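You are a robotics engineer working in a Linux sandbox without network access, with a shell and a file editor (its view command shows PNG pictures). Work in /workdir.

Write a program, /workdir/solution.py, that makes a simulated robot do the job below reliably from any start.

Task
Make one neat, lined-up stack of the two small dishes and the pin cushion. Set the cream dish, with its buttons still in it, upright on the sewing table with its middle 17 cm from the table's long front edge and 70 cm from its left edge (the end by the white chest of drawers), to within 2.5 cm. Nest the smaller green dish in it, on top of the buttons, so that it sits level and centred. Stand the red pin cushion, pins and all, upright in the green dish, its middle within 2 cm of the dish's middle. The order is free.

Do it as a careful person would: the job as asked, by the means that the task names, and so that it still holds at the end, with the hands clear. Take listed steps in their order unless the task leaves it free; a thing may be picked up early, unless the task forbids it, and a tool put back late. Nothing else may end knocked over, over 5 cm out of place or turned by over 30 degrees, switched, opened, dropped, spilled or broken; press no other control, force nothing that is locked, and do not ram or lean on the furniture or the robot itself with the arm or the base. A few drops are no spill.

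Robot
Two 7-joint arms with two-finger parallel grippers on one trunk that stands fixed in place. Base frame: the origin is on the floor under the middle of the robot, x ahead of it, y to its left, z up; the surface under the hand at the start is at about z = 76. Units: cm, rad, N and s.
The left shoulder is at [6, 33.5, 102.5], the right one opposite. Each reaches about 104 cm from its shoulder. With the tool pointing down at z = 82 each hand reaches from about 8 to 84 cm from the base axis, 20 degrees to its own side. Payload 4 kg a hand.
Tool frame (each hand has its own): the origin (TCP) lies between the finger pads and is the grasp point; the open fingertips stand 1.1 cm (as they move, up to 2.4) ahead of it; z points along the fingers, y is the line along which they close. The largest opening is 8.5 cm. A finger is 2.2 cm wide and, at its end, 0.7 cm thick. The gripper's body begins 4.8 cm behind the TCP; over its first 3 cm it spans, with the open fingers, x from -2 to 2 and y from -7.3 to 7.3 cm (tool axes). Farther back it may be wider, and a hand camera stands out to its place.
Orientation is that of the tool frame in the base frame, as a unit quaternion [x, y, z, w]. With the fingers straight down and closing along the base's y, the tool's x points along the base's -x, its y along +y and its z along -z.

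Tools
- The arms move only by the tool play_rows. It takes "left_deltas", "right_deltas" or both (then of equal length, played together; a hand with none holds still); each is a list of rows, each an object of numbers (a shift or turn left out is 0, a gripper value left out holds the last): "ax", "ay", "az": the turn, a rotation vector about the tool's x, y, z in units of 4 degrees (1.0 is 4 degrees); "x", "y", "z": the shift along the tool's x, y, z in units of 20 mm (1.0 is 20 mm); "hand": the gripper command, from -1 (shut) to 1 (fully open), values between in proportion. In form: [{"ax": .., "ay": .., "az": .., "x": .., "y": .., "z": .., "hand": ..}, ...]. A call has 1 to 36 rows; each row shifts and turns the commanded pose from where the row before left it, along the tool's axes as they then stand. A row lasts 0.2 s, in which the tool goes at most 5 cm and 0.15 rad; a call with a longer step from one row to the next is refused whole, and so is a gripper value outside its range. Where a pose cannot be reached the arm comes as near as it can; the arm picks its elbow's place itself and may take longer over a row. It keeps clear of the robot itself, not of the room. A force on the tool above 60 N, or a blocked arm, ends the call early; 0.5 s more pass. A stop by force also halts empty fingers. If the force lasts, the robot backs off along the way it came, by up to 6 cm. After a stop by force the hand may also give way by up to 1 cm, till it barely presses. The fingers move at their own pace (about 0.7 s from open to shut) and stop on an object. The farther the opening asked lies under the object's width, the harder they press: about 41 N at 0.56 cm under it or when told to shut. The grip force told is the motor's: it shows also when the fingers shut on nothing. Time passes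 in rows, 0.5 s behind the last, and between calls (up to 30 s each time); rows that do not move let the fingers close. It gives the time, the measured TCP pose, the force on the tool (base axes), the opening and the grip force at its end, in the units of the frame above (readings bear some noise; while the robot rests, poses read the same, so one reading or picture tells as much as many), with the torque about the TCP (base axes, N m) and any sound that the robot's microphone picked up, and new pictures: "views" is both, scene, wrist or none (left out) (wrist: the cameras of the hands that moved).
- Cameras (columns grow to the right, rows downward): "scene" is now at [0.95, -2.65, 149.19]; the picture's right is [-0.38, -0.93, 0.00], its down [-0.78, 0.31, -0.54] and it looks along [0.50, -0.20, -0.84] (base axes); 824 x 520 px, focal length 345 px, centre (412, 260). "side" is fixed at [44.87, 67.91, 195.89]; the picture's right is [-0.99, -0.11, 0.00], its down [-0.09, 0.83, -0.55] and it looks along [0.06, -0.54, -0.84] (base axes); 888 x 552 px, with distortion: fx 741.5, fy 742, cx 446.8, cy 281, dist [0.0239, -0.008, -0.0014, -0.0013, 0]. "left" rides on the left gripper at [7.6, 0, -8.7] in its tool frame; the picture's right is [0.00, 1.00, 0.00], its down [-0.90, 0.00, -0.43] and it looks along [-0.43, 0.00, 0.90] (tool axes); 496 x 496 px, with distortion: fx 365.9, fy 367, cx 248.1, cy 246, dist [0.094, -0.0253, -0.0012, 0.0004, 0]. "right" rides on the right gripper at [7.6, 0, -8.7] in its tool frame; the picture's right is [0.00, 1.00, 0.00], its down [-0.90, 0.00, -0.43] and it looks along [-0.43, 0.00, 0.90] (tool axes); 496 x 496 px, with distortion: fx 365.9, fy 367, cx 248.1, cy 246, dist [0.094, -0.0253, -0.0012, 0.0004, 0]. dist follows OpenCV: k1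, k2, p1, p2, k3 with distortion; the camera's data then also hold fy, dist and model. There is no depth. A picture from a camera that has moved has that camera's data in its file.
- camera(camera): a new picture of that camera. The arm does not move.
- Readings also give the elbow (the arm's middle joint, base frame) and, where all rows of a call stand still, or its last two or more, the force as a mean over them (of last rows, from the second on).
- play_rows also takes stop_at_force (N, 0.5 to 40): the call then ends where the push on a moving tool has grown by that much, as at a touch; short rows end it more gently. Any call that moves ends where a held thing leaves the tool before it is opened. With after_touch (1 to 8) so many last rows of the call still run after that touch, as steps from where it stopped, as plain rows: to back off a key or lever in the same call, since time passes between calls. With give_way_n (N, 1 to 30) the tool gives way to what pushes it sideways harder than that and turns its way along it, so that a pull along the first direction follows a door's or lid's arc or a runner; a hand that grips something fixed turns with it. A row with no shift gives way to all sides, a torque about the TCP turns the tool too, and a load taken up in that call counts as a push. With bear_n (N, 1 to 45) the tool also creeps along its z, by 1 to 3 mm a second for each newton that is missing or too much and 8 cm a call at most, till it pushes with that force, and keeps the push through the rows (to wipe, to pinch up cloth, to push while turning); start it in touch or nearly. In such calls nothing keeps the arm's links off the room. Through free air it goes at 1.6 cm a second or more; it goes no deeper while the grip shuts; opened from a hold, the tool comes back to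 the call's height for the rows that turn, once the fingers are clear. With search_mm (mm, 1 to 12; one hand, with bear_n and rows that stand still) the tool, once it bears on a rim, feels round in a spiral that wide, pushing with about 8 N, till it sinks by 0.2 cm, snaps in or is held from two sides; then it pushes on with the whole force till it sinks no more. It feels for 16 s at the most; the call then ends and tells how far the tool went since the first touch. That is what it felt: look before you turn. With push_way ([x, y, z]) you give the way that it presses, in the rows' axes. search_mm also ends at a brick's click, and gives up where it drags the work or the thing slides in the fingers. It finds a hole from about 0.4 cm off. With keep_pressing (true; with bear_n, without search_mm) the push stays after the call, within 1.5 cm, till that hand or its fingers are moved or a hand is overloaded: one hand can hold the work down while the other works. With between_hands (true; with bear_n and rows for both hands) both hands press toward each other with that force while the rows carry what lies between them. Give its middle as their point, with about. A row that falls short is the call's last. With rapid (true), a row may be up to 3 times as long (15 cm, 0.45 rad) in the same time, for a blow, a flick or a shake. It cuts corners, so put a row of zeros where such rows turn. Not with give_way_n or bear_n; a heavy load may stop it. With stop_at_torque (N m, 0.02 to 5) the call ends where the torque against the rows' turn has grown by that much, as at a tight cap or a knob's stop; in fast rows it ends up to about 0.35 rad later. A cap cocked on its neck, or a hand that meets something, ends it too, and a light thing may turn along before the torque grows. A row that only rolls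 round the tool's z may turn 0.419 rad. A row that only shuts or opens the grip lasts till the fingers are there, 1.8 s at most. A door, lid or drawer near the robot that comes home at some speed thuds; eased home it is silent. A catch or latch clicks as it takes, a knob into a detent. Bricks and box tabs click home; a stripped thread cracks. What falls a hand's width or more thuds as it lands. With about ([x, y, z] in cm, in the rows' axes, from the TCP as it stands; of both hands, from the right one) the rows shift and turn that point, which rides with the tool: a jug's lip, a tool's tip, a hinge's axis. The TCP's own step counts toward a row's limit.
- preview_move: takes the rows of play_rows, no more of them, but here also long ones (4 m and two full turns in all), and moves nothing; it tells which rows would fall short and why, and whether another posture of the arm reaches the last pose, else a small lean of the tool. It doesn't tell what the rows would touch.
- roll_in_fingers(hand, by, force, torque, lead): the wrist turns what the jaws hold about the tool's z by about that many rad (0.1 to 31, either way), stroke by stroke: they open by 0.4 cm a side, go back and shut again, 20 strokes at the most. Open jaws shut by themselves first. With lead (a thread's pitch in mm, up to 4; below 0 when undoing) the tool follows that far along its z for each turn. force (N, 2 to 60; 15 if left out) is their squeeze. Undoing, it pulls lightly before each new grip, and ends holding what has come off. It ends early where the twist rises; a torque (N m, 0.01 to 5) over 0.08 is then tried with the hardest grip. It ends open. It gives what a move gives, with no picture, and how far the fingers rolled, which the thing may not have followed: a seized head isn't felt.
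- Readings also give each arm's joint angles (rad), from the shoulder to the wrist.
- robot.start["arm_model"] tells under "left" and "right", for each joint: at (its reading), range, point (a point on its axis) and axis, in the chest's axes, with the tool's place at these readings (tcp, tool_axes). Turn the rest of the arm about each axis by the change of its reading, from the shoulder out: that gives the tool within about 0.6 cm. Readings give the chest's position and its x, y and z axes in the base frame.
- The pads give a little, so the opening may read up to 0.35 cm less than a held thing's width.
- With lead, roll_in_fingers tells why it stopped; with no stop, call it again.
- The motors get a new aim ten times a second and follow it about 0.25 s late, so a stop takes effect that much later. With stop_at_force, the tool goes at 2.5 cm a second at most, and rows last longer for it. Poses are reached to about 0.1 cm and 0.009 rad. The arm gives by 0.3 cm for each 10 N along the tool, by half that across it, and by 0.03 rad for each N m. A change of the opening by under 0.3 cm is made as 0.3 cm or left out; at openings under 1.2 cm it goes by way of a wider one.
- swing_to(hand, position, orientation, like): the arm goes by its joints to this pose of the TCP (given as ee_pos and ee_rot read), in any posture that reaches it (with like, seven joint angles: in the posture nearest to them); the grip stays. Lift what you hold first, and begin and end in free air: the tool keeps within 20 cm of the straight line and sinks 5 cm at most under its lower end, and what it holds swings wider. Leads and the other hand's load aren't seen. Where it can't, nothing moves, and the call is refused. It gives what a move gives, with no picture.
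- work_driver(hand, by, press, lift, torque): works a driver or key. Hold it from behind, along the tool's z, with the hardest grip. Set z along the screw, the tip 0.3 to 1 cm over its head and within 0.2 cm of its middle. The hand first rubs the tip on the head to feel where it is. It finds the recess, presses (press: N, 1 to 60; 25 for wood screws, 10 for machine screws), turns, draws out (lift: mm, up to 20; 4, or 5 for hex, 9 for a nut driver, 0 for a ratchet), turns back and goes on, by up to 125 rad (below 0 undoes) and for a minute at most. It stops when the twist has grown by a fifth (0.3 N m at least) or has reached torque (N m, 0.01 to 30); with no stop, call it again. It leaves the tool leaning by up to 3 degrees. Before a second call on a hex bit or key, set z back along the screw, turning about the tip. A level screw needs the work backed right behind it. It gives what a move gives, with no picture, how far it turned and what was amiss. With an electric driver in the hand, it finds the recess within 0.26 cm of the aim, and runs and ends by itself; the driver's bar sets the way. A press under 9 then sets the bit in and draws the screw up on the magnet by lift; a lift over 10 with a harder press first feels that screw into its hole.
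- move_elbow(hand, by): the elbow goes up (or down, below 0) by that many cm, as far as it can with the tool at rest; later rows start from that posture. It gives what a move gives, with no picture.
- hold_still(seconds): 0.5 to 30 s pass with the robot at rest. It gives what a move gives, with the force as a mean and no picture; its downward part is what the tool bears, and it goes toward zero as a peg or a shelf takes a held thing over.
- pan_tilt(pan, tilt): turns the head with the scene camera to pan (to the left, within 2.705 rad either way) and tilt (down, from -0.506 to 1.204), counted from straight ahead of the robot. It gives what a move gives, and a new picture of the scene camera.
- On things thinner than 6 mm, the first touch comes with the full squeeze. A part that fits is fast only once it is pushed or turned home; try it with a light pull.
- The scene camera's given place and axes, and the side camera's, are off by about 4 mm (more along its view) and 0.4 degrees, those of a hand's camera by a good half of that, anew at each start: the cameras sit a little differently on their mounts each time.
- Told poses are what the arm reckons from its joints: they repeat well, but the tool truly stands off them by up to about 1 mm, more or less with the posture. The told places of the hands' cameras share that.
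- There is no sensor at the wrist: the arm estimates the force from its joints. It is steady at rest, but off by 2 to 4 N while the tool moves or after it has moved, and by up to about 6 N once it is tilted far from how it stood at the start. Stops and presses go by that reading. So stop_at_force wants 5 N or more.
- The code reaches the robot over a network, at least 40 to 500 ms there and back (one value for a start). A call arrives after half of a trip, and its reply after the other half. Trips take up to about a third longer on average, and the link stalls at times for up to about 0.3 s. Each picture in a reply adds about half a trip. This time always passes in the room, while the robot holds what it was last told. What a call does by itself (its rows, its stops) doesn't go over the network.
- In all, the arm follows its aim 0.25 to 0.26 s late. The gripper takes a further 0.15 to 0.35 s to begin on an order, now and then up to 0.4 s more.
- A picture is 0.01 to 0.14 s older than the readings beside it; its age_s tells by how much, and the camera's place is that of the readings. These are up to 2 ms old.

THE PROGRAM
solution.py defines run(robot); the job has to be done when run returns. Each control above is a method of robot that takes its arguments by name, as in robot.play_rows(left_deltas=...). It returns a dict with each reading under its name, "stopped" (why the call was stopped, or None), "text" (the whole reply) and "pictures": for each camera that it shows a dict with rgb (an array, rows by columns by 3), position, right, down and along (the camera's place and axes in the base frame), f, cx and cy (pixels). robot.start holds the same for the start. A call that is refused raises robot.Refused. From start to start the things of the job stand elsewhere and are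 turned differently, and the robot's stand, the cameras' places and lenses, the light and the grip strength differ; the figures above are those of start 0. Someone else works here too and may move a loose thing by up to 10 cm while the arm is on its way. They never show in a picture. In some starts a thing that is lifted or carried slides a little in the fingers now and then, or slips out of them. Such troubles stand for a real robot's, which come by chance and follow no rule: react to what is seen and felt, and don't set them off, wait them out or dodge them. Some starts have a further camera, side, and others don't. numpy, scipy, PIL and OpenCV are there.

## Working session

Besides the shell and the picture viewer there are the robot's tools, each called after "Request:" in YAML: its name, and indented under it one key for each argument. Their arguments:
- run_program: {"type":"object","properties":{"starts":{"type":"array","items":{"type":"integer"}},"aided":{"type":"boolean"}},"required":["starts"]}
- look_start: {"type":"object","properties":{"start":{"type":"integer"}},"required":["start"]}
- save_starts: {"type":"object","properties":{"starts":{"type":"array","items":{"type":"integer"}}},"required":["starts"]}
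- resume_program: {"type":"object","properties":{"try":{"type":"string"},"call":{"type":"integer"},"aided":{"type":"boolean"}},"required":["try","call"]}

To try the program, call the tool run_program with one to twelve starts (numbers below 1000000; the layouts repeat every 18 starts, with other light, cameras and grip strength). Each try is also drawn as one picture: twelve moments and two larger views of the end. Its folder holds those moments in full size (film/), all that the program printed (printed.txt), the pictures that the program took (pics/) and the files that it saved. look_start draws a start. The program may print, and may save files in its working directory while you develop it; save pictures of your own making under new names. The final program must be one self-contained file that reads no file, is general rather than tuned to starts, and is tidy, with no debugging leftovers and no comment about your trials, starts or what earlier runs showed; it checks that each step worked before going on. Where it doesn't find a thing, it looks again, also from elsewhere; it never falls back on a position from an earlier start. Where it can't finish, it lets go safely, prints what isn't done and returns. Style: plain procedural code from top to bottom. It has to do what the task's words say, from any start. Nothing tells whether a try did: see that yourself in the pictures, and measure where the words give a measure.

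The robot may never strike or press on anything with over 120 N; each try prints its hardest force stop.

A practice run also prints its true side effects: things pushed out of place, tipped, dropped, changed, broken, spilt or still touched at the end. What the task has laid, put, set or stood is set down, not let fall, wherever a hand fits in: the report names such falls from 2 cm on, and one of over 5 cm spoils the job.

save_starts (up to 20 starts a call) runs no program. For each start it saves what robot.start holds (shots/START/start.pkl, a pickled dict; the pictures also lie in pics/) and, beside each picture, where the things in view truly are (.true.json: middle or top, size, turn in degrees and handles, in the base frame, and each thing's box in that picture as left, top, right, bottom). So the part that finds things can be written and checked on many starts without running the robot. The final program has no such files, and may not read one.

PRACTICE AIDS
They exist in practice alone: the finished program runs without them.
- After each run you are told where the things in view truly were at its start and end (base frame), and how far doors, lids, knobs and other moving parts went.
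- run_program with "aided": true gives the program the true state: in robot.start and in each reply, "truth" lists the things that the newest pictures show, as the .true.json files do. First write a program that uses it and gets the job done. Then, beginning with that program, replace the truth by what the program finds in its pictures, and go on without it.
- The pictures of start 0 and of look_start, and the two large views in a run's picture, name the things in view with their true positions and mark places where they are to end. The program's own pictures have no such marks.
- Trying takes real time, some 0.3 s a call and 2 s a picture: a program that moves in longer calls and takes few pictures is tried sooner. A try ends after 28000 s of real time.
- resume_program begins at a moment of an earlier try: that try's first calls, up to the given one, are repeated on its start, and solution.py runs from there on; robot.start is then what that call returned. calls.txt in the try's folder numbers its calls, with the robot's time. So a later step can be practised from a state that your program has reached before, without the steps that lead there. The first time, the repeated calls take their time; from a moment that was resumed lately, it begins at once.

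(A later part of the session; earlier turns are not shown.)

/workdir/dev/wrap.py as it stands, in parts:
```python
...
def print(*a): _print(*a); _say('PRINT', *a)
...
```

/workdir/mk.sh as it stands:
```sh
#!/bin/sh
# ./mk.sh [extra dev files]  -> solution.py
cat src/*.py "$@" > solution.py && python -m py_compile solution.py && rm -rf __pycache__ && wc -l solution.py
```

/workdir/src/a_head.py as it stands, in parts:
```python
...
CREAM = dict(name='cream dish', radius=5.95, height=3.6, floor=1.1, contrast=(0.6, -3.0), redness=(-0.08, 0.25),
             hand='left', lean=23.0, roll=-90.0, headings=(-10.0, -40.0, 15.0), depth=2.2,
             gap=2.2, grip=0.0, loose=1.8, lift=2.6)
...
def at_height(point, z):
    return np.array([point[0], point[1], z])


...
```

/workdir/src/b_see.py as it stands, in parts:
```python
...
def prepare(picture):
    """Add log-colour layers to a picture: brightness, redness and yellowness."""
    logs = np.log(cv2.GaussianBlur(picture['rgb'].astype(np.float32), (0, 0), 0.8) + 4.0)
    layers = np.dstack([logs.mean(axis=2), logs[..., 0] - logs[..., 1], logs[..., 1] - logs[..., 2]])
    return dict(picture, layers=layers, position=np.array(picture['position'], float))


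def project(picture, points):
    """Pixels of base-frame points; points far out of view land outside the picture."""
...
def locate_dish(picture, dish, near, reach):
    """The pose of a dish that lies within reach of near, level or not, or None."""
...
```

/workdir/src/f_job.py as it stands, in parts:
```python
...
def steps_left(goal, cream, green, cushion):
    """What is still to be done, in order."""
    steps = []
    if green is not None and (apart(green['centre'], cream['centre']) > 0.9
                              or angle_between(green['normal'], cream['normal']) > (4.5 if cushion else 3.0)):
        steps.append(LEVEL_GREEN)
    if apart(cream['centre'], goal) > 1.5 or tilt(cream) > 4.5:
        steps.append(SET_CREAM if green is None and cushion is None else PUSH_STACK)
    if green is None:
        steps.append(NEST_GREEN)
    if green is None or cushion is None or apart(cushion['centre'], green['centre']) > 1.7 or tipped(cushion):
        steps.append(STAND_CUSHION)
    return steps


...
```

```bash
cd /workdir; cat src/b_track.py src/c_move.py src/d_find.py
```

```text
# ---------------------------------------------------------------- a thing in the fingers

def outlines(picture):
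    """The strength of a picture's edges, 0 to 1."""
    slopes = np.array(np.gradient(picture['layers'][..., :2] * np.float32([1.0, 2.0]), axis=(0, 1)))
    strength = np.sqrt((slopes ** 2).sum(axis=(0, 3)))
    return cv2.GaussianBlur(strength / (strength + 0.04), (0, 0), 1.5)


def tool_view(picture, position, rotation):
    """A hand's picture with its place in the tool's frame and its outlines as the one layer."""
    axes = {name: rotation.T @ picture[name] for name in ('right', 'down', 'along')}
    return dict(picture, position=rotation.T @ (picture['position'] - position), layers=outlines(picture), **axes)


def surface_points(thing, pose):
    """Points about the rim of a dish or on the top of the cushion, ring by ring."""
    if thing is CUSHION:
        radii = np.linspace(0.1, 0.97, 30) * thing['radius']
        heights = thing['height'] * np.sqrt(1.0 - (radii / thing['radius']) ** 2)
    else:
        radii = thing['radius'] + np.arange(-0.8, 0.35, 0.04)
        heights = np.zeros_like(radii)
    rings = radii[:, None, None] * rim_spokes(pose['normal']) + heights[:, None, None] * pose['normal']
    return pose['centre'] + rings


def behind_fingers(points, gap):
    """Which tool-frame points the fingers hide from the hand's camera."""
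    share = np.minimum((CAMERA_AT[0] - 1.5) / np.maximum(CAMERA_AT[0] - points[..., 0], 1e-3), 1.0)
    y, z = share * np.abs(points[..., 1]), CAMERA_AT[2] + share * (points[..., 2] - CAMERA_AT[2])
    beside = (y > gap / 2 - 0.5) & (y < gap / 2 + 1.8 + 1.5 * np.maximum(-z, 0.0))
    return (points[..., 0] < 1.8) & (z < TIP + 0.5) & beside


def measure_slide(thing, grasp, picture, down, gap):
    """How far a held thing has shifted in the tool's frame, and how well it then matches its first view."""
    view = dict(grasp['view'], layers=outlines(picture))
    points = surface_points(thing, grasp)
    pattern = sample(grasp['view'], points)
    shown = np.isfinite(pattern) & ~behind_fingers(points, gap)
    points, pattern = points[shown][None], pattern[shown]
    pivot = grasp['centre'] if thing is CUSHION else np.array([0.0, 0.0, TIP - 0.5])

    def moved(change, spots):
        return pivot + change[:3] + (spots - pivot) @ Rotation.from_rotvec(change[3:] / 5.0).as_matrix().T

    def match(change):
        edges = sample(view, moved(change, points))[0]
        seen = np.isfinite(edges)
        likeness = np.corrcoef(pattern[seen], edges[seen])[0, 1] if seen.mean() > 0.6 else 0.0
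        return likeness - 0.02 * np.linalg.norm(change)

    # It slides down between the pads; the cushion may roll there, and a dish may droop.
    slope = unit(down * [1.0, 0.0, 1.0])
    if thing is CUSHION:
        turns = np.outer(np.arange(-1.5, 1.6, 0.25), [0.0, 1.0, 0.0])
    else:
        turns = np.outer(np.arange(0.0, 1.6, 0.125), unit(np.cross(grasp['centre'] - pivot, down)))
    change = max((np.r_[slide * slope, turn] for slide in np.arange(-0.2, 2.5, 0.1) for turn in turns), key=match)
    steps = np.vstack([np.zeros(6), np.eye(6)[[0, 2, 3, 4]], -np.eye(6)[[0, 2, 3, 4]]])
    for size in (0.1,) * 5 + (0.05,) * 3:
        change = max(change + size * steps, key=match)
    return moved(change, grasp['centre']) - grasp['centre'], match(change)


# ---------------------------------------------------------------- the arms

def keep(reply):
    readings.update(reply)
    return reply


def tool_pose(hand):
    return np.array(readings[hand + '_ee_pos']), Rotation.from_quat(readings[hand + '_ee_rot']).as_matrix()


def tool_heading(hand):
    return bearing(tool_pose(hand)[1][:, 2])


def gap_command(gap):
    return float(np.clip(2.0 * gap / OPEN - 1.0, -1.0, 1.0))


def move(robot, hand, position, rotation, step=4.0, gap=None, touch=None):
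    """Go straight to a pose, step cm a row, and stop at a force of touch. Tell if it got there."""
    start, facing = tool_pose(hand)
    turn = Rotation.from_matrix(facing.T @ rotation).as_rotvec()
    count = max(1, int(np.ceil(max(np.linalg.norm(position - start) / step, np.linalg.norm(turn) / 0.1))))
    rows = []
    for index in range(count):
        axes = facing @ Rotation.from_rotvec(turn * index / count).as_matrix()
        values = np.r_[axes.T @ (position - start) / 2.0, np.degrees(turn) / 4.0] / count
        rows.append(dict(zip(('x', 'y', 'z', 'ax', 'ay', 'az'), values.tolist())))
    if gap is not None:
        rows[0]['hand'] = gap_command(gap)
    options = {} if touch is None else dict(stop_at_force=touch)
    for first in range(0, count, 36):
        if keep(robot.play_rows(**{hand + '_deltas': rows[first:first + 36]}, **options))['stopped']:
            break
    reached, facing = tool_pose(hand)
    return np.linalg.norm(reached - position) < 0.5 and Rotation.from_matrix(facing.T @ rotation).magnitude() < 0.06


def shift(robot, hand, by, **options):
    position, rotation = tool_pose(hand)
    return move(robot, hand, position + by, rotation, **options)


def withdraw(robot, hand, distance, **options):
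    """Back away along the fingers."""
    return shift(robot, hand, -distance * tool_pose(hand)[1][:, 2], **options)


def swing(robot, hand, position, rotation, like):
    """Go to a pose by the joints. The planner may miss a way that exists, so it is asked again."""
    pose = dict(position=position.tolist(), orientation=Rotation.from_matrix(rotation).as_quat().tolist())
    for tries_left in (2, 1, 0):
        try:
            return keep(robot.swing_to(hand=hand, like=like, **pose))
        except robot.Refused:
            if not tries_left:
                raise


def grip(robot, hand, gap):
    keep(robot.play_rows(**{hand + '_deltas': [dict(hand=gap_command(gap))]}))


def draw_back(robot, hand):
    """Raise the hand over the small things and bring it straight back from the tall ones, to where it can swing."""
    position, rotation = tool_pose(hand)
    if position[2] < TABLE_Z + 22.0:
        move(robot, hand, at_height(position, TABLE_Z + 24.0), rotation, gap=OPEN)
    if position[0] > 53.0:
        shift(robot, hand, (48.0 - position[0]) * way(0.0))


def park(robot, hand):
    """Put the hand aside, out of the head's view."""
    place = np.array([28.0, 50.0 * SIDE[hand], TABLE_Z + 32.0])
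    if np.linalg.norm(tool_pose(hand)[0] - place) > 1.0:
        draw_back(robot, hand)
        swing(robot, hand, place, aim(0.0, 0.0, -90.0 * SIDE[hand]), PARK_JOINTS)


def look(robot, camera):
    return prepare(robot.camera(camera=camera)['pictures'][camera])


def look_around(robot, pan, down):
    """Turn the head (rad) and take a picture once it stands."""
    if np.abs(np.subtract(readings['head pan, tilt'], (pan, down))).max() > 0.02:
        keep(robot.pan_tilt(pan=pan, tilt=down))
    return look(robot, 'scene')


def look_down_at(robot, hand, point, distance, heading=0.0):
    """Bring the hand's camera to a distance from a point, with the fingers straight down."""
    rotation = aim(0.0, heading, -90.0 * SIDE[hand])
    move(robot, hand, point - rotation @ (CAMERA_AT + distance * CAMERA_LOOKS), rotation)
    return look(robot, hand)


def within_reach(hand, stops, rotation):
    """Does the arm reach the last of these places, and its wrist keep off the shoulder and the trunk at all of them?"""
    wrists = stops - WRIST * rotation[:, 2]
    distances = np.linalg.norm(wrists - [6.0, 33.5 * SIDE[hand], 102.5], axis=1)
    off_trunk = (wrists[:, 0] > 28.0) | (wrists[:, 1] * SIDE[hand] > 20.0)
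    return distances.min() > WRIST_RANGE[0] and distances[-1] < WRIST_RANGE[1] and off_trunk.all()


# ---------------------------------------------------------------- finding things

def refine_edge(robot, near, inward, spots):
    """Correct the table's corner by close pictures of one edge, taken looking at these spots."""
    for distance in (36.0, 43.0):
        offset = find_edge([look_down_at(robot, 'left', spot, distance) for spot in spots], near, inward)
        if offset is not None:
            table['corner'] = table['corner'] + offset * inward
            return
    print("An edge of the table is faint from close by; going by the head's picture of it.")


def find_goal(robot):
    """Measure the table's edges: roughly with the head's camera, then closely with a hand's."""
    for pan, down in ((0.45, 0.95), (0.25, 1.05), (0.7, 0.85), (0.0, 0.9)):
        found = find_corner(look_around(robot, pan, down))
        if found is not None:
            break
    else:
        raise RuntimeError("the table's edges were not found")
    table['corner'], table['heading'] = found
    inward, rightward = way(table['heading']), way(table['heading'] - 90.0)
    refine_edge(robot, on_table(14.0, 0.0), rightward, [on_table(14.0, along) for along in (4.0, 12.0)])
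    # The floor is wooden too: the front edge shows best against the robot's own grey foot.
    middle = -table['corner'] @ rightward
    refine_edge(robot, on_table(0.0, middle), inward, [on_table(back, middle - 13.0) for back in (15.0, 8.0)])
    park(robot, 'left')
    return on_table(FROM_FRONT, FROM_LEFT)


def glance(picture, thing, near, reach):
    """Where a thing stands on the table in a picture from afar, or None. Its tilt does not show from there."""
    near = at_height(near, TABLE_Z + thing['height'])
    if thing is CUSHION:
        pose = locate_cushion(picture, near, reach)
        return pose and dict(centre=at_height(pose['centre'], near[2]), normal=UP)
    fits = [fit_rim(picture, thing, centre, UP, LEVEL) for centre in search_rim(picture, thing, near, reach)]
    best = max(fits, key=lambda fit: fit['share'])
    return best if best['share'] > 0.6 else None


def seek(robot, thing):
    """Find a thing anywhere on the table: with the head's camera, else with the hand's."""
    likely = left_lying.pop(thing['name'], None)
    for pan, down in (HEAD_AHEAD, (0.35, 0.75), (-0.35, 0.95)):
        pose = glance(look_around(robot, pan, down), thing, on_table(38.0, 70.0), (34.0, 50.0))
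        if pose is not None:
            return pose
    if likely is not None:
        return likely  # the hand looks for it there as it closes in
    hand = thing['hand']
    for back, aside in ((20.0, 0.0), (40.0, 0.0), (40.0, 12.0)):
        spot = on_table(back, FROM_LEFT - aside * SIDE[hand], TABLE_Z + thing['height'])
        pose = locate(look_down_at(robot, hand, spot, 42.0, -WORK_HEADING * SIDE[hand]), thing, spot, 25.0)
        if pose is not None:
            break
    park(robot, hand)
    if pose is None:
        raise RuntimeError('the %s was not found' % thing['name'])
    return pose


def settled(thing, pose):
    """A pose that is all but flat on the table, made exactly so."""
    if tilt(pose) < 3.0 and abs(base_height(thing, pose)) < 0.7:
        return dict(pose, centre=at_height(pose['centre'], TABLE_Z + thing['height']), normal=UP)
    return pose


def see_stack(picture, near):
    """The poses of the cream dish and of what lies in or on it; None for what is not seen there."""
    cream = locate_dish(picture, CREAM, near, 12.0)
    if cream is None:
        return None, None, None
    seat = cream['centre'] + (CREAM['floor'] + GREEN['height'] - CREAM['height']) * cream['normal']
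    cushion = locate_cushion(picture, at_height(seat, TABLE_Z + STACK_FLOOR + CUSHION['height']), 0.0)
    green = fit_rim(picture, GREEN, seat, cream['normal'], LEVEL, widths=(0.6, 0.35, 0.25))
    if green['share'] > (0.8 if cushion is None else 0.55):
        green = fit_rim(picture, GREEN, green['centre'], cream['normal'], widths=(0.35, 0.25, 0.25))
    else:
        green = locate_dish(picture, GREEN, seat + UP, 6.0)
    green, cushion = (pose if pose and apart(pose['centre'], seat) < 5.0 else None for pose in (green, cushion))
    return cream, green, cushion


def survey(robot, goal):
    """Look from above at the place for the stack. If the cream dish is not there, find it."""
    near = at_height(goal, TABLE_Z + CREAM['height'])
    for distance, heading in ((30.0, WORK_HEADING), (34.0, WORK_HEADING - 45.0), (34.0, WORK_HEADING - 90.0)):
        stack = see_stack(look_down_at(robot, 'right', near, distance, heading), near)
        park(robot, 'right')
        if stack[0] is not None:
            return stack
        cream = seek(robot, CREAM)
        near = cream['centre']
        if apart(near, goal) > 14.0:
            return cream, None, None
    raise RuntimeError('the cream dish cannot be made out')
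```

```bash
cd /workdir; cat src/e_take.py; cat dev/t_lean.py; cat dev/wrap.py
```

```text
# ---------------------------------------------------------------- taking and carrying

def grasp_pose(thing, pose, heading):
    """The tool's pose for pinching a dish's near wall, or for taking the cushion under its pins."""
    slope = turn_onto(UP, pose['normal'])
    rotation = slope @ aim(thing['lean'], heading, thing['roll'])
    along = rotation[:, 2]
    if thing is CUSHION:
        return pose['centre'] + 0.35 * pose['normal'] - 0.45 * along, rotation
    tip = pose['centre'] - (thing['radius'] - 0.1) * slope @ way(heading) + thing['depth'] * along
    outer_tip = tip[2] - (thing['gap'] / 2 + 0.7) * np.hypot(along[0], along[1])
    too_low = max(0.0, TABLE_Z + 0.2 - outer_tip)
    return tip - (TIP - too_low / along[2]) * along, rotation


def entry_direction(thing, pose, heading):
    """How the fingers come in: along themselves, but round a cushion on the table in the plane of its belt."""
    if thing is CUSHION and base_height(thing, pose) < 1.0:
        return turn_onto(UP, pose['normal']) @ way(heading)
    return grasp_pose(thing, pose, heading)[1][:, 2]


def hand_outline(gap):
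    """Tool-frame points on the fingers, and on the bulk behind them: knuckles, wrist and camera."""
    fingers = [(x, side * (gap / 2 + 1.4 - 0.4 * z), z)
               for x in (-1.3, 1.3) for side in (-1, 0, 1) for z in range(-4, 3)]
    knuckles = [(x, side * min(gap / 2 + 4.6, 7.3), z) for x in (-2.0, 2.0) for side in (-1, 1) for z in (-5.0, -8.0)]
    wrist = [at_height(4.7 * way(angle), z) for angle in range(0, 360, 45) for z in np.arange(-9.0, -WRIST, -3.0)]
    camera = [(10.5, y, z) for y in (-5.0, 5.0) for z in (-8.0, -13.0)]
    return np.array(fingers), np.vstack([knuckles, wrist, camera])


def way_is_free(thing, pose, heading, stack):
    """Can the arm go the way in, with the hand's bulk off the machine and all of it off the stack?"""
    position, rotation = grasp_pose(thing, pose, heading)
    entry = entry_direction(thing, pose, heading)
    stops = np.array([position - back * entry + 1.5 * max(back - 8, 0) * UP for back in (16, 12, 8, 6, 3, 0)])
    if not within_reach(thing['hand'], stops, rotation):
        return False
    fingers, bulk = (np.vstack([stop + part @ rotation.T for stop in stops]) for part in hand_outline(thing['gap']))
    offsets = bulk - on_table(*MACHINE)
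    if np.any((offsets @ way(table['heading']) > 0.0) & (offsets @ way(table['heading'] - 90.0) > 0.0)):
        return False
    low = [point for point in np.vstack([fingers, bulk]) if point[2] < TABLE_Z + CREAM['height'] + 0.4]
    return stack is None or all(apart(point, stack) > CREAM['radius'] + 0.4 for point in low)


def choose_heading(thing, pose, wanted, stack=None, rough=False):
    """The heading nearest to the wanted one that has a free way. A tipped cushion is taken from its raised side.

    If the pose is rough and no way seems free, the wanted heading will do for a closer look.
    """
    headings = np.arange(-45.0, 126.0, 2.5) * -SIDE[thing['hand']]
    if thing is CUSHION and tipped(pose):
        wanted = bearing(pose['normal'])
        headings = headings[np.abs(headings - wanted) < 36.0]
    for heading in sorted(headings.tolist(), key=lambda heading: abs(heading - wanted)):
        if way_is_free(thing, pose, heading, stack):
            return heading
    if not rough:
        raise RuntimeError('the %s is out of reach' % thing['name'])
    return wanted


def in_tool(hand, pose):
    position, rotation = tool_pose(hand)
    return dict(centre=rotation.T @ (pose['centre'] - position), normal=rotation.T @ pose['normal'])


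def in_base(hand, grasp):
    position, rotation = tool_pose(hand)
    return dict(centre=position + rotation @ grasp['centre'], normal=rotation @ grasp['normal'])


def holding_pose(thing, grasp, centre, heading):
    """The tool's pose that holds a thing level with its centre at a place."""
    rotation = aim(thing['lean'], heading, thing['roll'])
    rotation = turn_onto(rotation @ grasp['normal'], UP) @ rotation
    return centre - rotation @ (grasp['centre'] + grasp['slide']), rotation


def holds(thing):
    """Do the fingers press on something as wide as this thing?"""
    narrowest, widest = (4.5, 7.6) if thing is CUSHION else (0.3, 1.2)
    hand = thing['hand']
    return readings[hand + '_gripper_force'] > 1.5 and narrowest < readings[hand + '_finger_gap'] < widest


def still_held(robot, thing, grasp, play):
    """Look how far a thing has slid in the fingers and note it in its grasp. Is that less than play?"""
    if not holds(thing):
        print('The %s has slipped out of the fingers.' % thing['name'])
        return False
    hand = thing['hand']
    down = -UP @ tool_pose(hand)[1]
    slide, likeness = measure_slide(thing, grasp, look(robot, hand), down, readings[hand + '_finger_gap'])
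    if likeness < 0.35 or np.linalg.norm(slide) > play:
        print('The %s has slid in the fingers; putting it down to take it anew.' % thing['name'])
        return False
    grasp['slide'] = slide
    return True


def close_in_on_dish(robot, dish, pose, heading, stack):
    """Bring the open fingers astride the wall, looking anew on the way. Give the dish's pose, or None."""
    hand = dish['hand']
    for back, gap, leeway in ((20.0, OPEN, 3.0), (10.0, OPEN, 1.5), (3.5, dish['gap'], 0.4)):
        for _ in range(3):
            position, rotation = grasp_pose(dish, pose, heading)
            move(robot, hand, position - back * rotation[:, 2], rotation, gap=gap)
            seen = locate_dish(look(robot, hand), dish, pose['centre'], 12.0)
            if seen is None:
                return None
            change, pose = apart(seen['centre'], pose['centre']), settled(dish, seen)
            if back > 5.0 or change > leeway:
                heading = choose_heading(dish, pose, heading, stack)
            if change < leeway:
                break
            if back < 10.0 and change > 1.5:
                withdraw(robot, hand, 6.0)
        else:
            return None
    if not move(robot, hand, *grasp_pose(dish, pose, heading), step=0.5, touch=8.0):
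        return None
    seen = fit_rim(look(robot, hand), dish, pose['centre'], pose['normal'], widths=(0.5, 0.35, 0.25))
    return pose if seen['share'] > 0.35 and apart(seen['centre'], pose['centre']) < 0.8 else None


def ready_for_cushion(robot, pose, heading):
    """Swing the right hand, high over the table, into a posture whose wrist can turn through all headings."""
    twist = float(np.clip((heading - 25.0) / 33.0, -1.8, 1.8))
    like = [0.4 - twist / 3, 0.6, 0.0, 1.8, twist, -1.1, 0.3 - twist / 3]
    draw_back(robot, 'right')
    swing(robot, 'right', np.array([52.0, -6.0, TABLE_Z + 27.0]), grasp_pose(CUSHION, pose, heading)[1], like)


def close_in_on_cushion(robot, pose, heading, stack):
    """Slide the open fingers round the cushion, under its pins. Give its pose, or None."""
    ready_for_cushion(robot, pose, heading)
    base = base_height(CUSHION, pose)
    level = TABLE_Z + base + CUSHION['height']
    for back, up, leeway in ((16.0, 14.0, 3.0), (13.0, 7.0, 1.5), (8.0, 1.0, 0.5)):
        for _ in range(3):
            position, rotation = grasp_pose(CUSHION, pose, heading)
            entry = entry_direction(CUSHION, pose, heading)
            move(robot, 'right', position - back * entry + up * UP, rotation, gap=OPEN)
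            seen = locate_cushion(look(robot, 'right'), at_height(pose['centre'], level), 12.0)
            if seen is None:
                return None
            change, pose = apart(seen['centre'], pose['centre']), seen
            heading = choose_heading(CUSHION, pose, heading, stack)
            turn = angle_between(grasp_pose(CUSHION, pose, heading)[1][:, 2], rotation[:, 2])
            if turn > 25.0:
                ready_for_cushion(robot, pose, heading)
            elif change < leeway:
                break
            elif change > 2.0:
                shift(robot, 'right', (14.0 - up) * UP)
        else:
            return None
    position, rotation = grasp_pose(CUSHION, pose, heading)
    entry = entry_direction(CUSHION, pose, heading)
    if not (move(robot, 'right', position - 6.0 * entry, rotation, gap=CUSHION['loose'] if base > 1.0 else OPEN)
            and move(robot, 'right', position, rotation, step=0.5, touch=8.0)):
        return None
    seen = search_cushion(look(robot, 'right'), pose['centre'], pose['normal'], 3.0, 0.1)
    return pose if seen['score'] > 0.2 and apart(seen['centre'], pose['centre']) < 1.2 else None


def close_fingers(robot, thing, pose):
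    """Grip a thing. Give its grasp (its pose in the tool's frame and a first view of it), or None."""
    hand = thing['hand']
    grip(robot, hand, thing['grip'])
    if not holds(thing):
        return None
    picture = look(robot, hand)
    if thing is not CUSHION:
        # The fingers draw the dish to their middle as they shut.
        seen = fit_rim(picture, thing, pose['centre'], pose['normal'], np.eye(3), widths=(0.6, 0.35, 0.25))
        if seen['share'] > 0.4 and apart(seen['centre'], pose['centre']) < 0.8:
            pose = dict(pose, centre=at_height(seen['centre'], pose['centre'][2]))
    return dict(in_tool(hand, pose), slide=np.zeros(3), view=tool_view(picture, *tool_pose(hand)))


def take(robot, thing, pose, heading, stack=None):
    """Grip a thing at about this heading and lift it. Give its grasp, or None with the fingers clear."""
    heading = choose_heading(thing, pose, heading, stack, rough=True)
    if thing is CUSHION:
        pose = close_in_on_cushion(robot, pose, heading, stack)
    else:
        pose = close_in_on_dish(robot, thing, pose, heading, stack)
    if pose is None:
        print('The %s is not where it was, or the way to it is not free.' % thing['name'])
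        back_off(robot, thing)
        return None
    grasp = close_fingers(robot, thing, pose)
    if grasp is None:
        print('The fingers missed the %s.' % thing['name'])
        loosen(robot, thing)
        back_off(robot, thing)
        return None
    shift(robot, thing['hand'], thing['lift'] * UP, step=0.5)
    if still_held(robot, thing, grasp, PLAY):
        return grasp
    put_down(robot, thing, grasp, base_height(thing, pose))
    return None


def carry(robot, thing, grasp, place, base, heading, leg=7.0, play=PLAY):
    """Carry a thing level till its base is that high over a place, leg by leg. Tell if it got there.

    A slide of less than play is made up for on the next leg.
    """
    hand = thing['hand']
    start, first_heading = in_base(hand, grasp)['centre'], tool_heading(hand)
    legs = int(np.ceil(max(apart(start, place) / leg, abs(heading - first_heading) / 25.0, 1e-3)))
    for done in np.arange(1, legs + 1) / legs:
        centre = at_height(start + done * (place - start), TABLE_Z + base + thing['height'])
        position, rotation = holding_pose(thing, grasp, centre, first_heading + done * (heading - first_heading))
        rise = position[2] - tool_pose(hand)[0][2]
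        if rise > 0.6:
            shift(robot, hand, rise * UP, step=1.0)
        arrived = holds(thing) and move(robot, hand, position, rotation, step=1.5)
        if not (still_held(robot, thing, grasp, play) and arrived):
            return False
    return True


def put_down(robot, thing, grasp, base):
    """Lower what the fingers hold till it touches or its base is that high, and let go."""
    hand = thing['hand']
    pose = in_base(hand, grasp)
    position, rotation = tool_pose(hand)
    if holds(thing):
        position = position - max(base_height(thing, pose) - base + 0.1, 0.0) * UP
        move(robot, hand, position, rotation, step=0.3, touch=7.0)
    loosen(robot, thing)
    if thing is CUSHION and tool_pose(hand)[0][2] > position[2] + 0.5:
        # It had slid down till its pins lay on the fingers, which now sink from under them.
        move(robot, hand, position, rotation, step=0.3, touch=7.0)
    back_off(robot, thing)
    # A cushion that slips out catches its pins on the fingers and tips away from the hand.
    slope, rise = (TIPPED, TIPPED_RISE) if thing is CUSHION else (0.0, 0.0)
    left_lying[thing['name']] = dict(centre=at_height(pose['centre'], TABLE_Z + thing['height'] + rise),
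                                     normal=leaning(slope, tool_heading(hand)))


def loosen(robot, thing):
    """Open only as far as frees the thing."""
    grip(robot, thing['hand'], max(thing['loose'], readings[thing['hand'] + '_finger_gap'] + 0.4))


def back_off(robot, thing):
    """Draw the fingers clear of a thing, the way they came in."""
    hand = thing['hand']
    position, rotation = tool_pose(hand)
    if thing is not CUSHION:
        withdraw(robot, hand, 3.0, step=0.4)
        withdraw(robot, hand, 5.0, step=2.0)
    elif position[2] > TABLE_Z + CREAM['height']:
        withdraw(robot, hand, 6.0, step=0.6)
        withdraw(robot, hand, 3.0, step=2.0, gap=OPEN)
    else:
        grip(robot, hand, OPEN)
        shift(robot, hand, -6.0 * rotation @ leaning(90.0 - CUSHION['lean'], 0.0), step=0.6)
        withdraw(robot, hand, 3.0, step=2.0)
import glob,pickle,time
for _f in sorted(glob.glob('/workdir/src/*.py')): exec(open(_f).read().replace('tilt(fit) < 40.0','tilt(fit) < 55.0'))
np.set_printoptions(precision=2,suppress=True)
def locate_leaning(picture, cream):
    guesses = [(at_height(cream['centre'] + distance * way(heading), TABLE_Z + height), leaning(slope, heading))
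               for distance, height, slope in ((8.6, 4.0, 44.0), (9.8, 3.7, 32.0)) for heading in range(0, 360, 12)]
    return fit_any_rim(picture, GREEN, guesses, 0.85)
for d in ['023_start13','023_start5','023_start0','021_start22','021_start25','021_start28','021_start26']:
    L=pickle.load(open('runs/'+d+'/log.pkl','rb'))[1:]; k=0
    for tag,r in L:
        if 'survey>look_down_at' not in tag: continue
        T={t['name']:t for t in r['truth']}
        if 'button dish' not in T or T['button dish']['centre'][0]>55: continue
        g=T.get('pin dish')
        if g and apart(g['centre'],T['button dish']['centre'])<1: continue
        k+=1
        if k>(5 if d=='023_start5' else 2): break
        p=prepare(r['pictures']['right'])
        cream=locate_dish(p,CREAM,at_height(T['button dish']['centre'],79.6),12.)
        t=time.time(); f=locate_leaning(p,cream); t=time.time()-t
        print(d,tag[:3],'true',g and (g['centre'],g['tilt'],'off %.1f'%apart(g['centre'],T['button dish']['centre'])),'fit share %.2f'%f['share'],*([f['centre'],'t%.0f b%.0f'%(tilt(f),bearing(f['normal']))] if f['share'] else []),'%.1fs'%t)


# ---- development trace
import sys as _sys, traceback as _tb, pickle as _pk
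_T = open('trace.txt', 'w'); _LOG = []
def _fmt(v):
    if isinstance(v, dict): return '{' + ' '.join('%s=%s' % (k, _fmt(x)) for k, x in v.items() if k in ('centre', 'normal', 'share', 'score')) + '}' if 'centre' in v else v.get('name', 'dict')
    if isinstance(v, (tuple, list)): return '(' + ', '.join(_fmt(x) for x in v) + ')'
    if isinstance(v, np.ndarray): return '[' + ' '.join('%.2f' % x for x in v.ravel()) + ']'
    if isinstance(v, (float, np.floating)): return '%.2f' % v
    return str(v)
def _say(*a): _T.write(' '.join(map(str, a)) + '\n'); _T.flush()
def _who(): return '>'.join(f.name for f in _tb.extract_stack() if f.name in globals() and f.name[0] != '_' and f.name not in ('run', 'keep', 'try_step', 'move', 'shift', 'look', 'withdraw'))
class _Proxy:
    def __init__(s, robot): s._r = robot; s.start = robot.start; s.Refused = robot.Refused; s.n = 0
    def __getattr__(s, name):
        def _call(**k):
            try: r = getattr(s._r, name)(**k)
            except s.Refused as e:
                _say('REFUSED', name, _who(), e); raise
            s.n += 1
            if name == 'camera':
                _LOG.append(('%d %s' % (s.n, _who()), r)); _say(s.n, 'pic#%d' % (len(_LOG) - 1), k['camera'], *[('T:%s %s t%s' % (t['name'], t['centre'], t['tilt'])) for t in r.get('truth', []) if t['name'] in ('button dish', 'pin dish', 'pin cushion')])
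            elif name != 'pan_tilt':
                h = k.get('hand') or ('left' if 'left_deltas' in k else 'right')
                _say(s.n, r['clock'], _who(), h[0], r[h + '_ee_pos'], 'F', r[h + '_contact_force'], 'gap', r[h + '_finger_gap'], r[h + '_gripper_force'], 'q', [round(x, 1) for x in r[h + '_joint angles']], str(r['stopped'] or '')[:90])
            return r
        return _call
def _spy(name):
    f = globals()[name]
    def _g(*a, **k):
        r = f(*a, **k)
        if name == 'best_offset':
            if len(a[1]) == 140: _say('      best_offset', _fmt(r))
        elif name != 'move': _say('     ', name, '->', _fmt(r))
        elif not r: _say('      NOT ARRIVED, wanted', _fmt(a[2]))
        return r
    globals()[name] = _g
for _n in 'move best_offset find_corner find_edge find_goal seek locate_dish locate_cushion measure_slide choose_heading see_stack steps_left close_fingers'.split():
    if _n in globals(): _spy(_n)
_run, _print = run, print
def print(*a): _print(*a); _say('PRINT', *a)
def run(robot):
    try: _run(_Proxy(robot))
    except Exception: _say(_tb.format_exc()); _print(_tb.format_exc()[-600:])
    _pk.dump([('start', robot.start)] + _LOG, open('log.pkl', 'wb'))
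```

```bash
cd /workdir; cat > dev/t_none.py <<'E'
import glob,pickle,time
for _f in sorted(glob.glob('/workdir/src/*.py')): exec(open(_f).read())
np.set_printoptions(precision=2,suppress=True)
for d in ['023_start0','021_start22']:
    L=pickle.load(open('runs/'+d+'/log.pkl','rb'))[1:]
    for i,(tag,r) in enumerate(L):
        if 'survey>look_down_at' not in tag: continue
        T={t['name']:t for t in r['truth']}
        if 'button dish' not in T: print(d,i,tag,'not in view'); continue
        p=prepare(r['pictures']['right'])
        c=locate_dish(p,CREAM,at_height(T['button dish']['centre'],79.6),12.)
        print(d,i,tag,T['button dish']['centre'],project(p,np.array(at_height(T['button dish']['centre'],79.6))),c and (c['centre'],c['share']))
E
python dev/t_none.py
```

```text
023_start0 5 15 survey>look_down_at [76.0, 19.0, 77.8] [437.13 522.38] None
023_start0 20 52 survey>look_down_at [37.8, -0.1, 77.8] [245.5  243.62] (array([37.61, -0.  , 79.8 ]), 1.0)
023_start0 37 92 survey>look_down_at [37.8, -0.1, 77.8] [245.73 244.27] (array([37.56, -0.09, 79.87]), 0.6944444444444444)
023_start0 38 101 survey>look_down_at [37.9, 0.9, 77.8] [260.28 243.04] (array([37.64,  0.96, 79.73]), 1.0)
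023_start0 58 150 survey>look_down_at [37.9, 0.9, 77.8] [256.73 245.7 ] (array([37.63,  0.95, 79.76]), 0.9861111111111112)
021_start22 5 15 survey>look_down_at [76.0, 19.0, 77.8] [441.35 525.74] None
021_start22 19 51 survey>look_down_at [38.4, -0.5, 77.8] [249.83 245.47] (array([38.49, -0.43, 79.23]), 1.0)
021_start22 36 91 survey>look_down_at [38.5, -0.6, 77.8] [248.2 250.4] (array([38.5 , -0.54, 79.17]), 1.0)
021_start22 56 140 survey>look_down_at [38.5, -0.6, 77.8] [248.17 250.55] (array([38.48, -0.55, 79.23]), 0.9166666666666666)
```

```bash
cd /workdir; python - <<'E'
exec(open('dev/ed.py').read())
import inspect
print(open('dev/ed.py').read())
E
sed -i 's/(4.5 if cushion else 3.0)/(8.0 if cushion else 3.0)/; s/apart(cream\[.centre.\], goal) > 1.5 or/apart(cream['"'"'centre'"'"'], goal) > 1.3 or/' src/f_job.py; grep -n "8.0 if cushion\|goal) > 1" src/f_job.py; ./mk.sh; awk 'length>120' solution.py; grep -n "truth\|open(\|pickle" solution.py; cat dev/end.py
```

```text
def sub(f,a,b):
    s=open(f).read(); assert s.count(a)==1,(f,a,s.count(a)); open(f,'w').write(s.replace(a,b))
def between(f,a,b,new):
    s=open(f).read(); i=s.index(a); j=s.index(b,i+1) if b else len(s); open(f,'w').write(s[:i]+new+s[j:])

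120:                              or angle_between(green['normal'], cream['normal']) > (8.0 if cushion else 3.0)):
122:    if apart(cream['centre'], goal) > 1.3 or tilt(cream) > 4.5:
1108 solution.py
"""end.py RUNGLOB : true end state from the last picture of aided runs"""
import sys,glob,pickle,numpy as np
for d in sorted(glob.glob('/workdir/runs/'+sys.argv[1])):
    L=pickle.load(open(d+'/log.pkl','rb'))
    T={t['name']:t for t in L[0][1]['truth']}; g=np.array(T['sewing table']['top'][:2] if 'top' in T['sewing table'] else T['sewing table']['centre'][:2])+[4.5,40]
    E={t['name']:t for t in L[-1][1]['truth']}
    c,p,k=(E.get(n) for n in('button dish','pin dish','pin cushion'))
    f=lambda a,b:np.hypot(*(np.array(a[:2])-b[:2]))
    try: print(d.split('/')[-1],'cream %.1f t%d green %.1f z%.1f t%d cushion %.1f z%.1f t%d'%(f(c['centre'],g),c['tilt'],f(p['centre'],np.array(c['centre'])),p['centre'][2],p['tilt'],f(k['centre'],np.array(p['centre'])),k['centre'][2],k['tilt']))
    except Exception as e: print(d,e)
```

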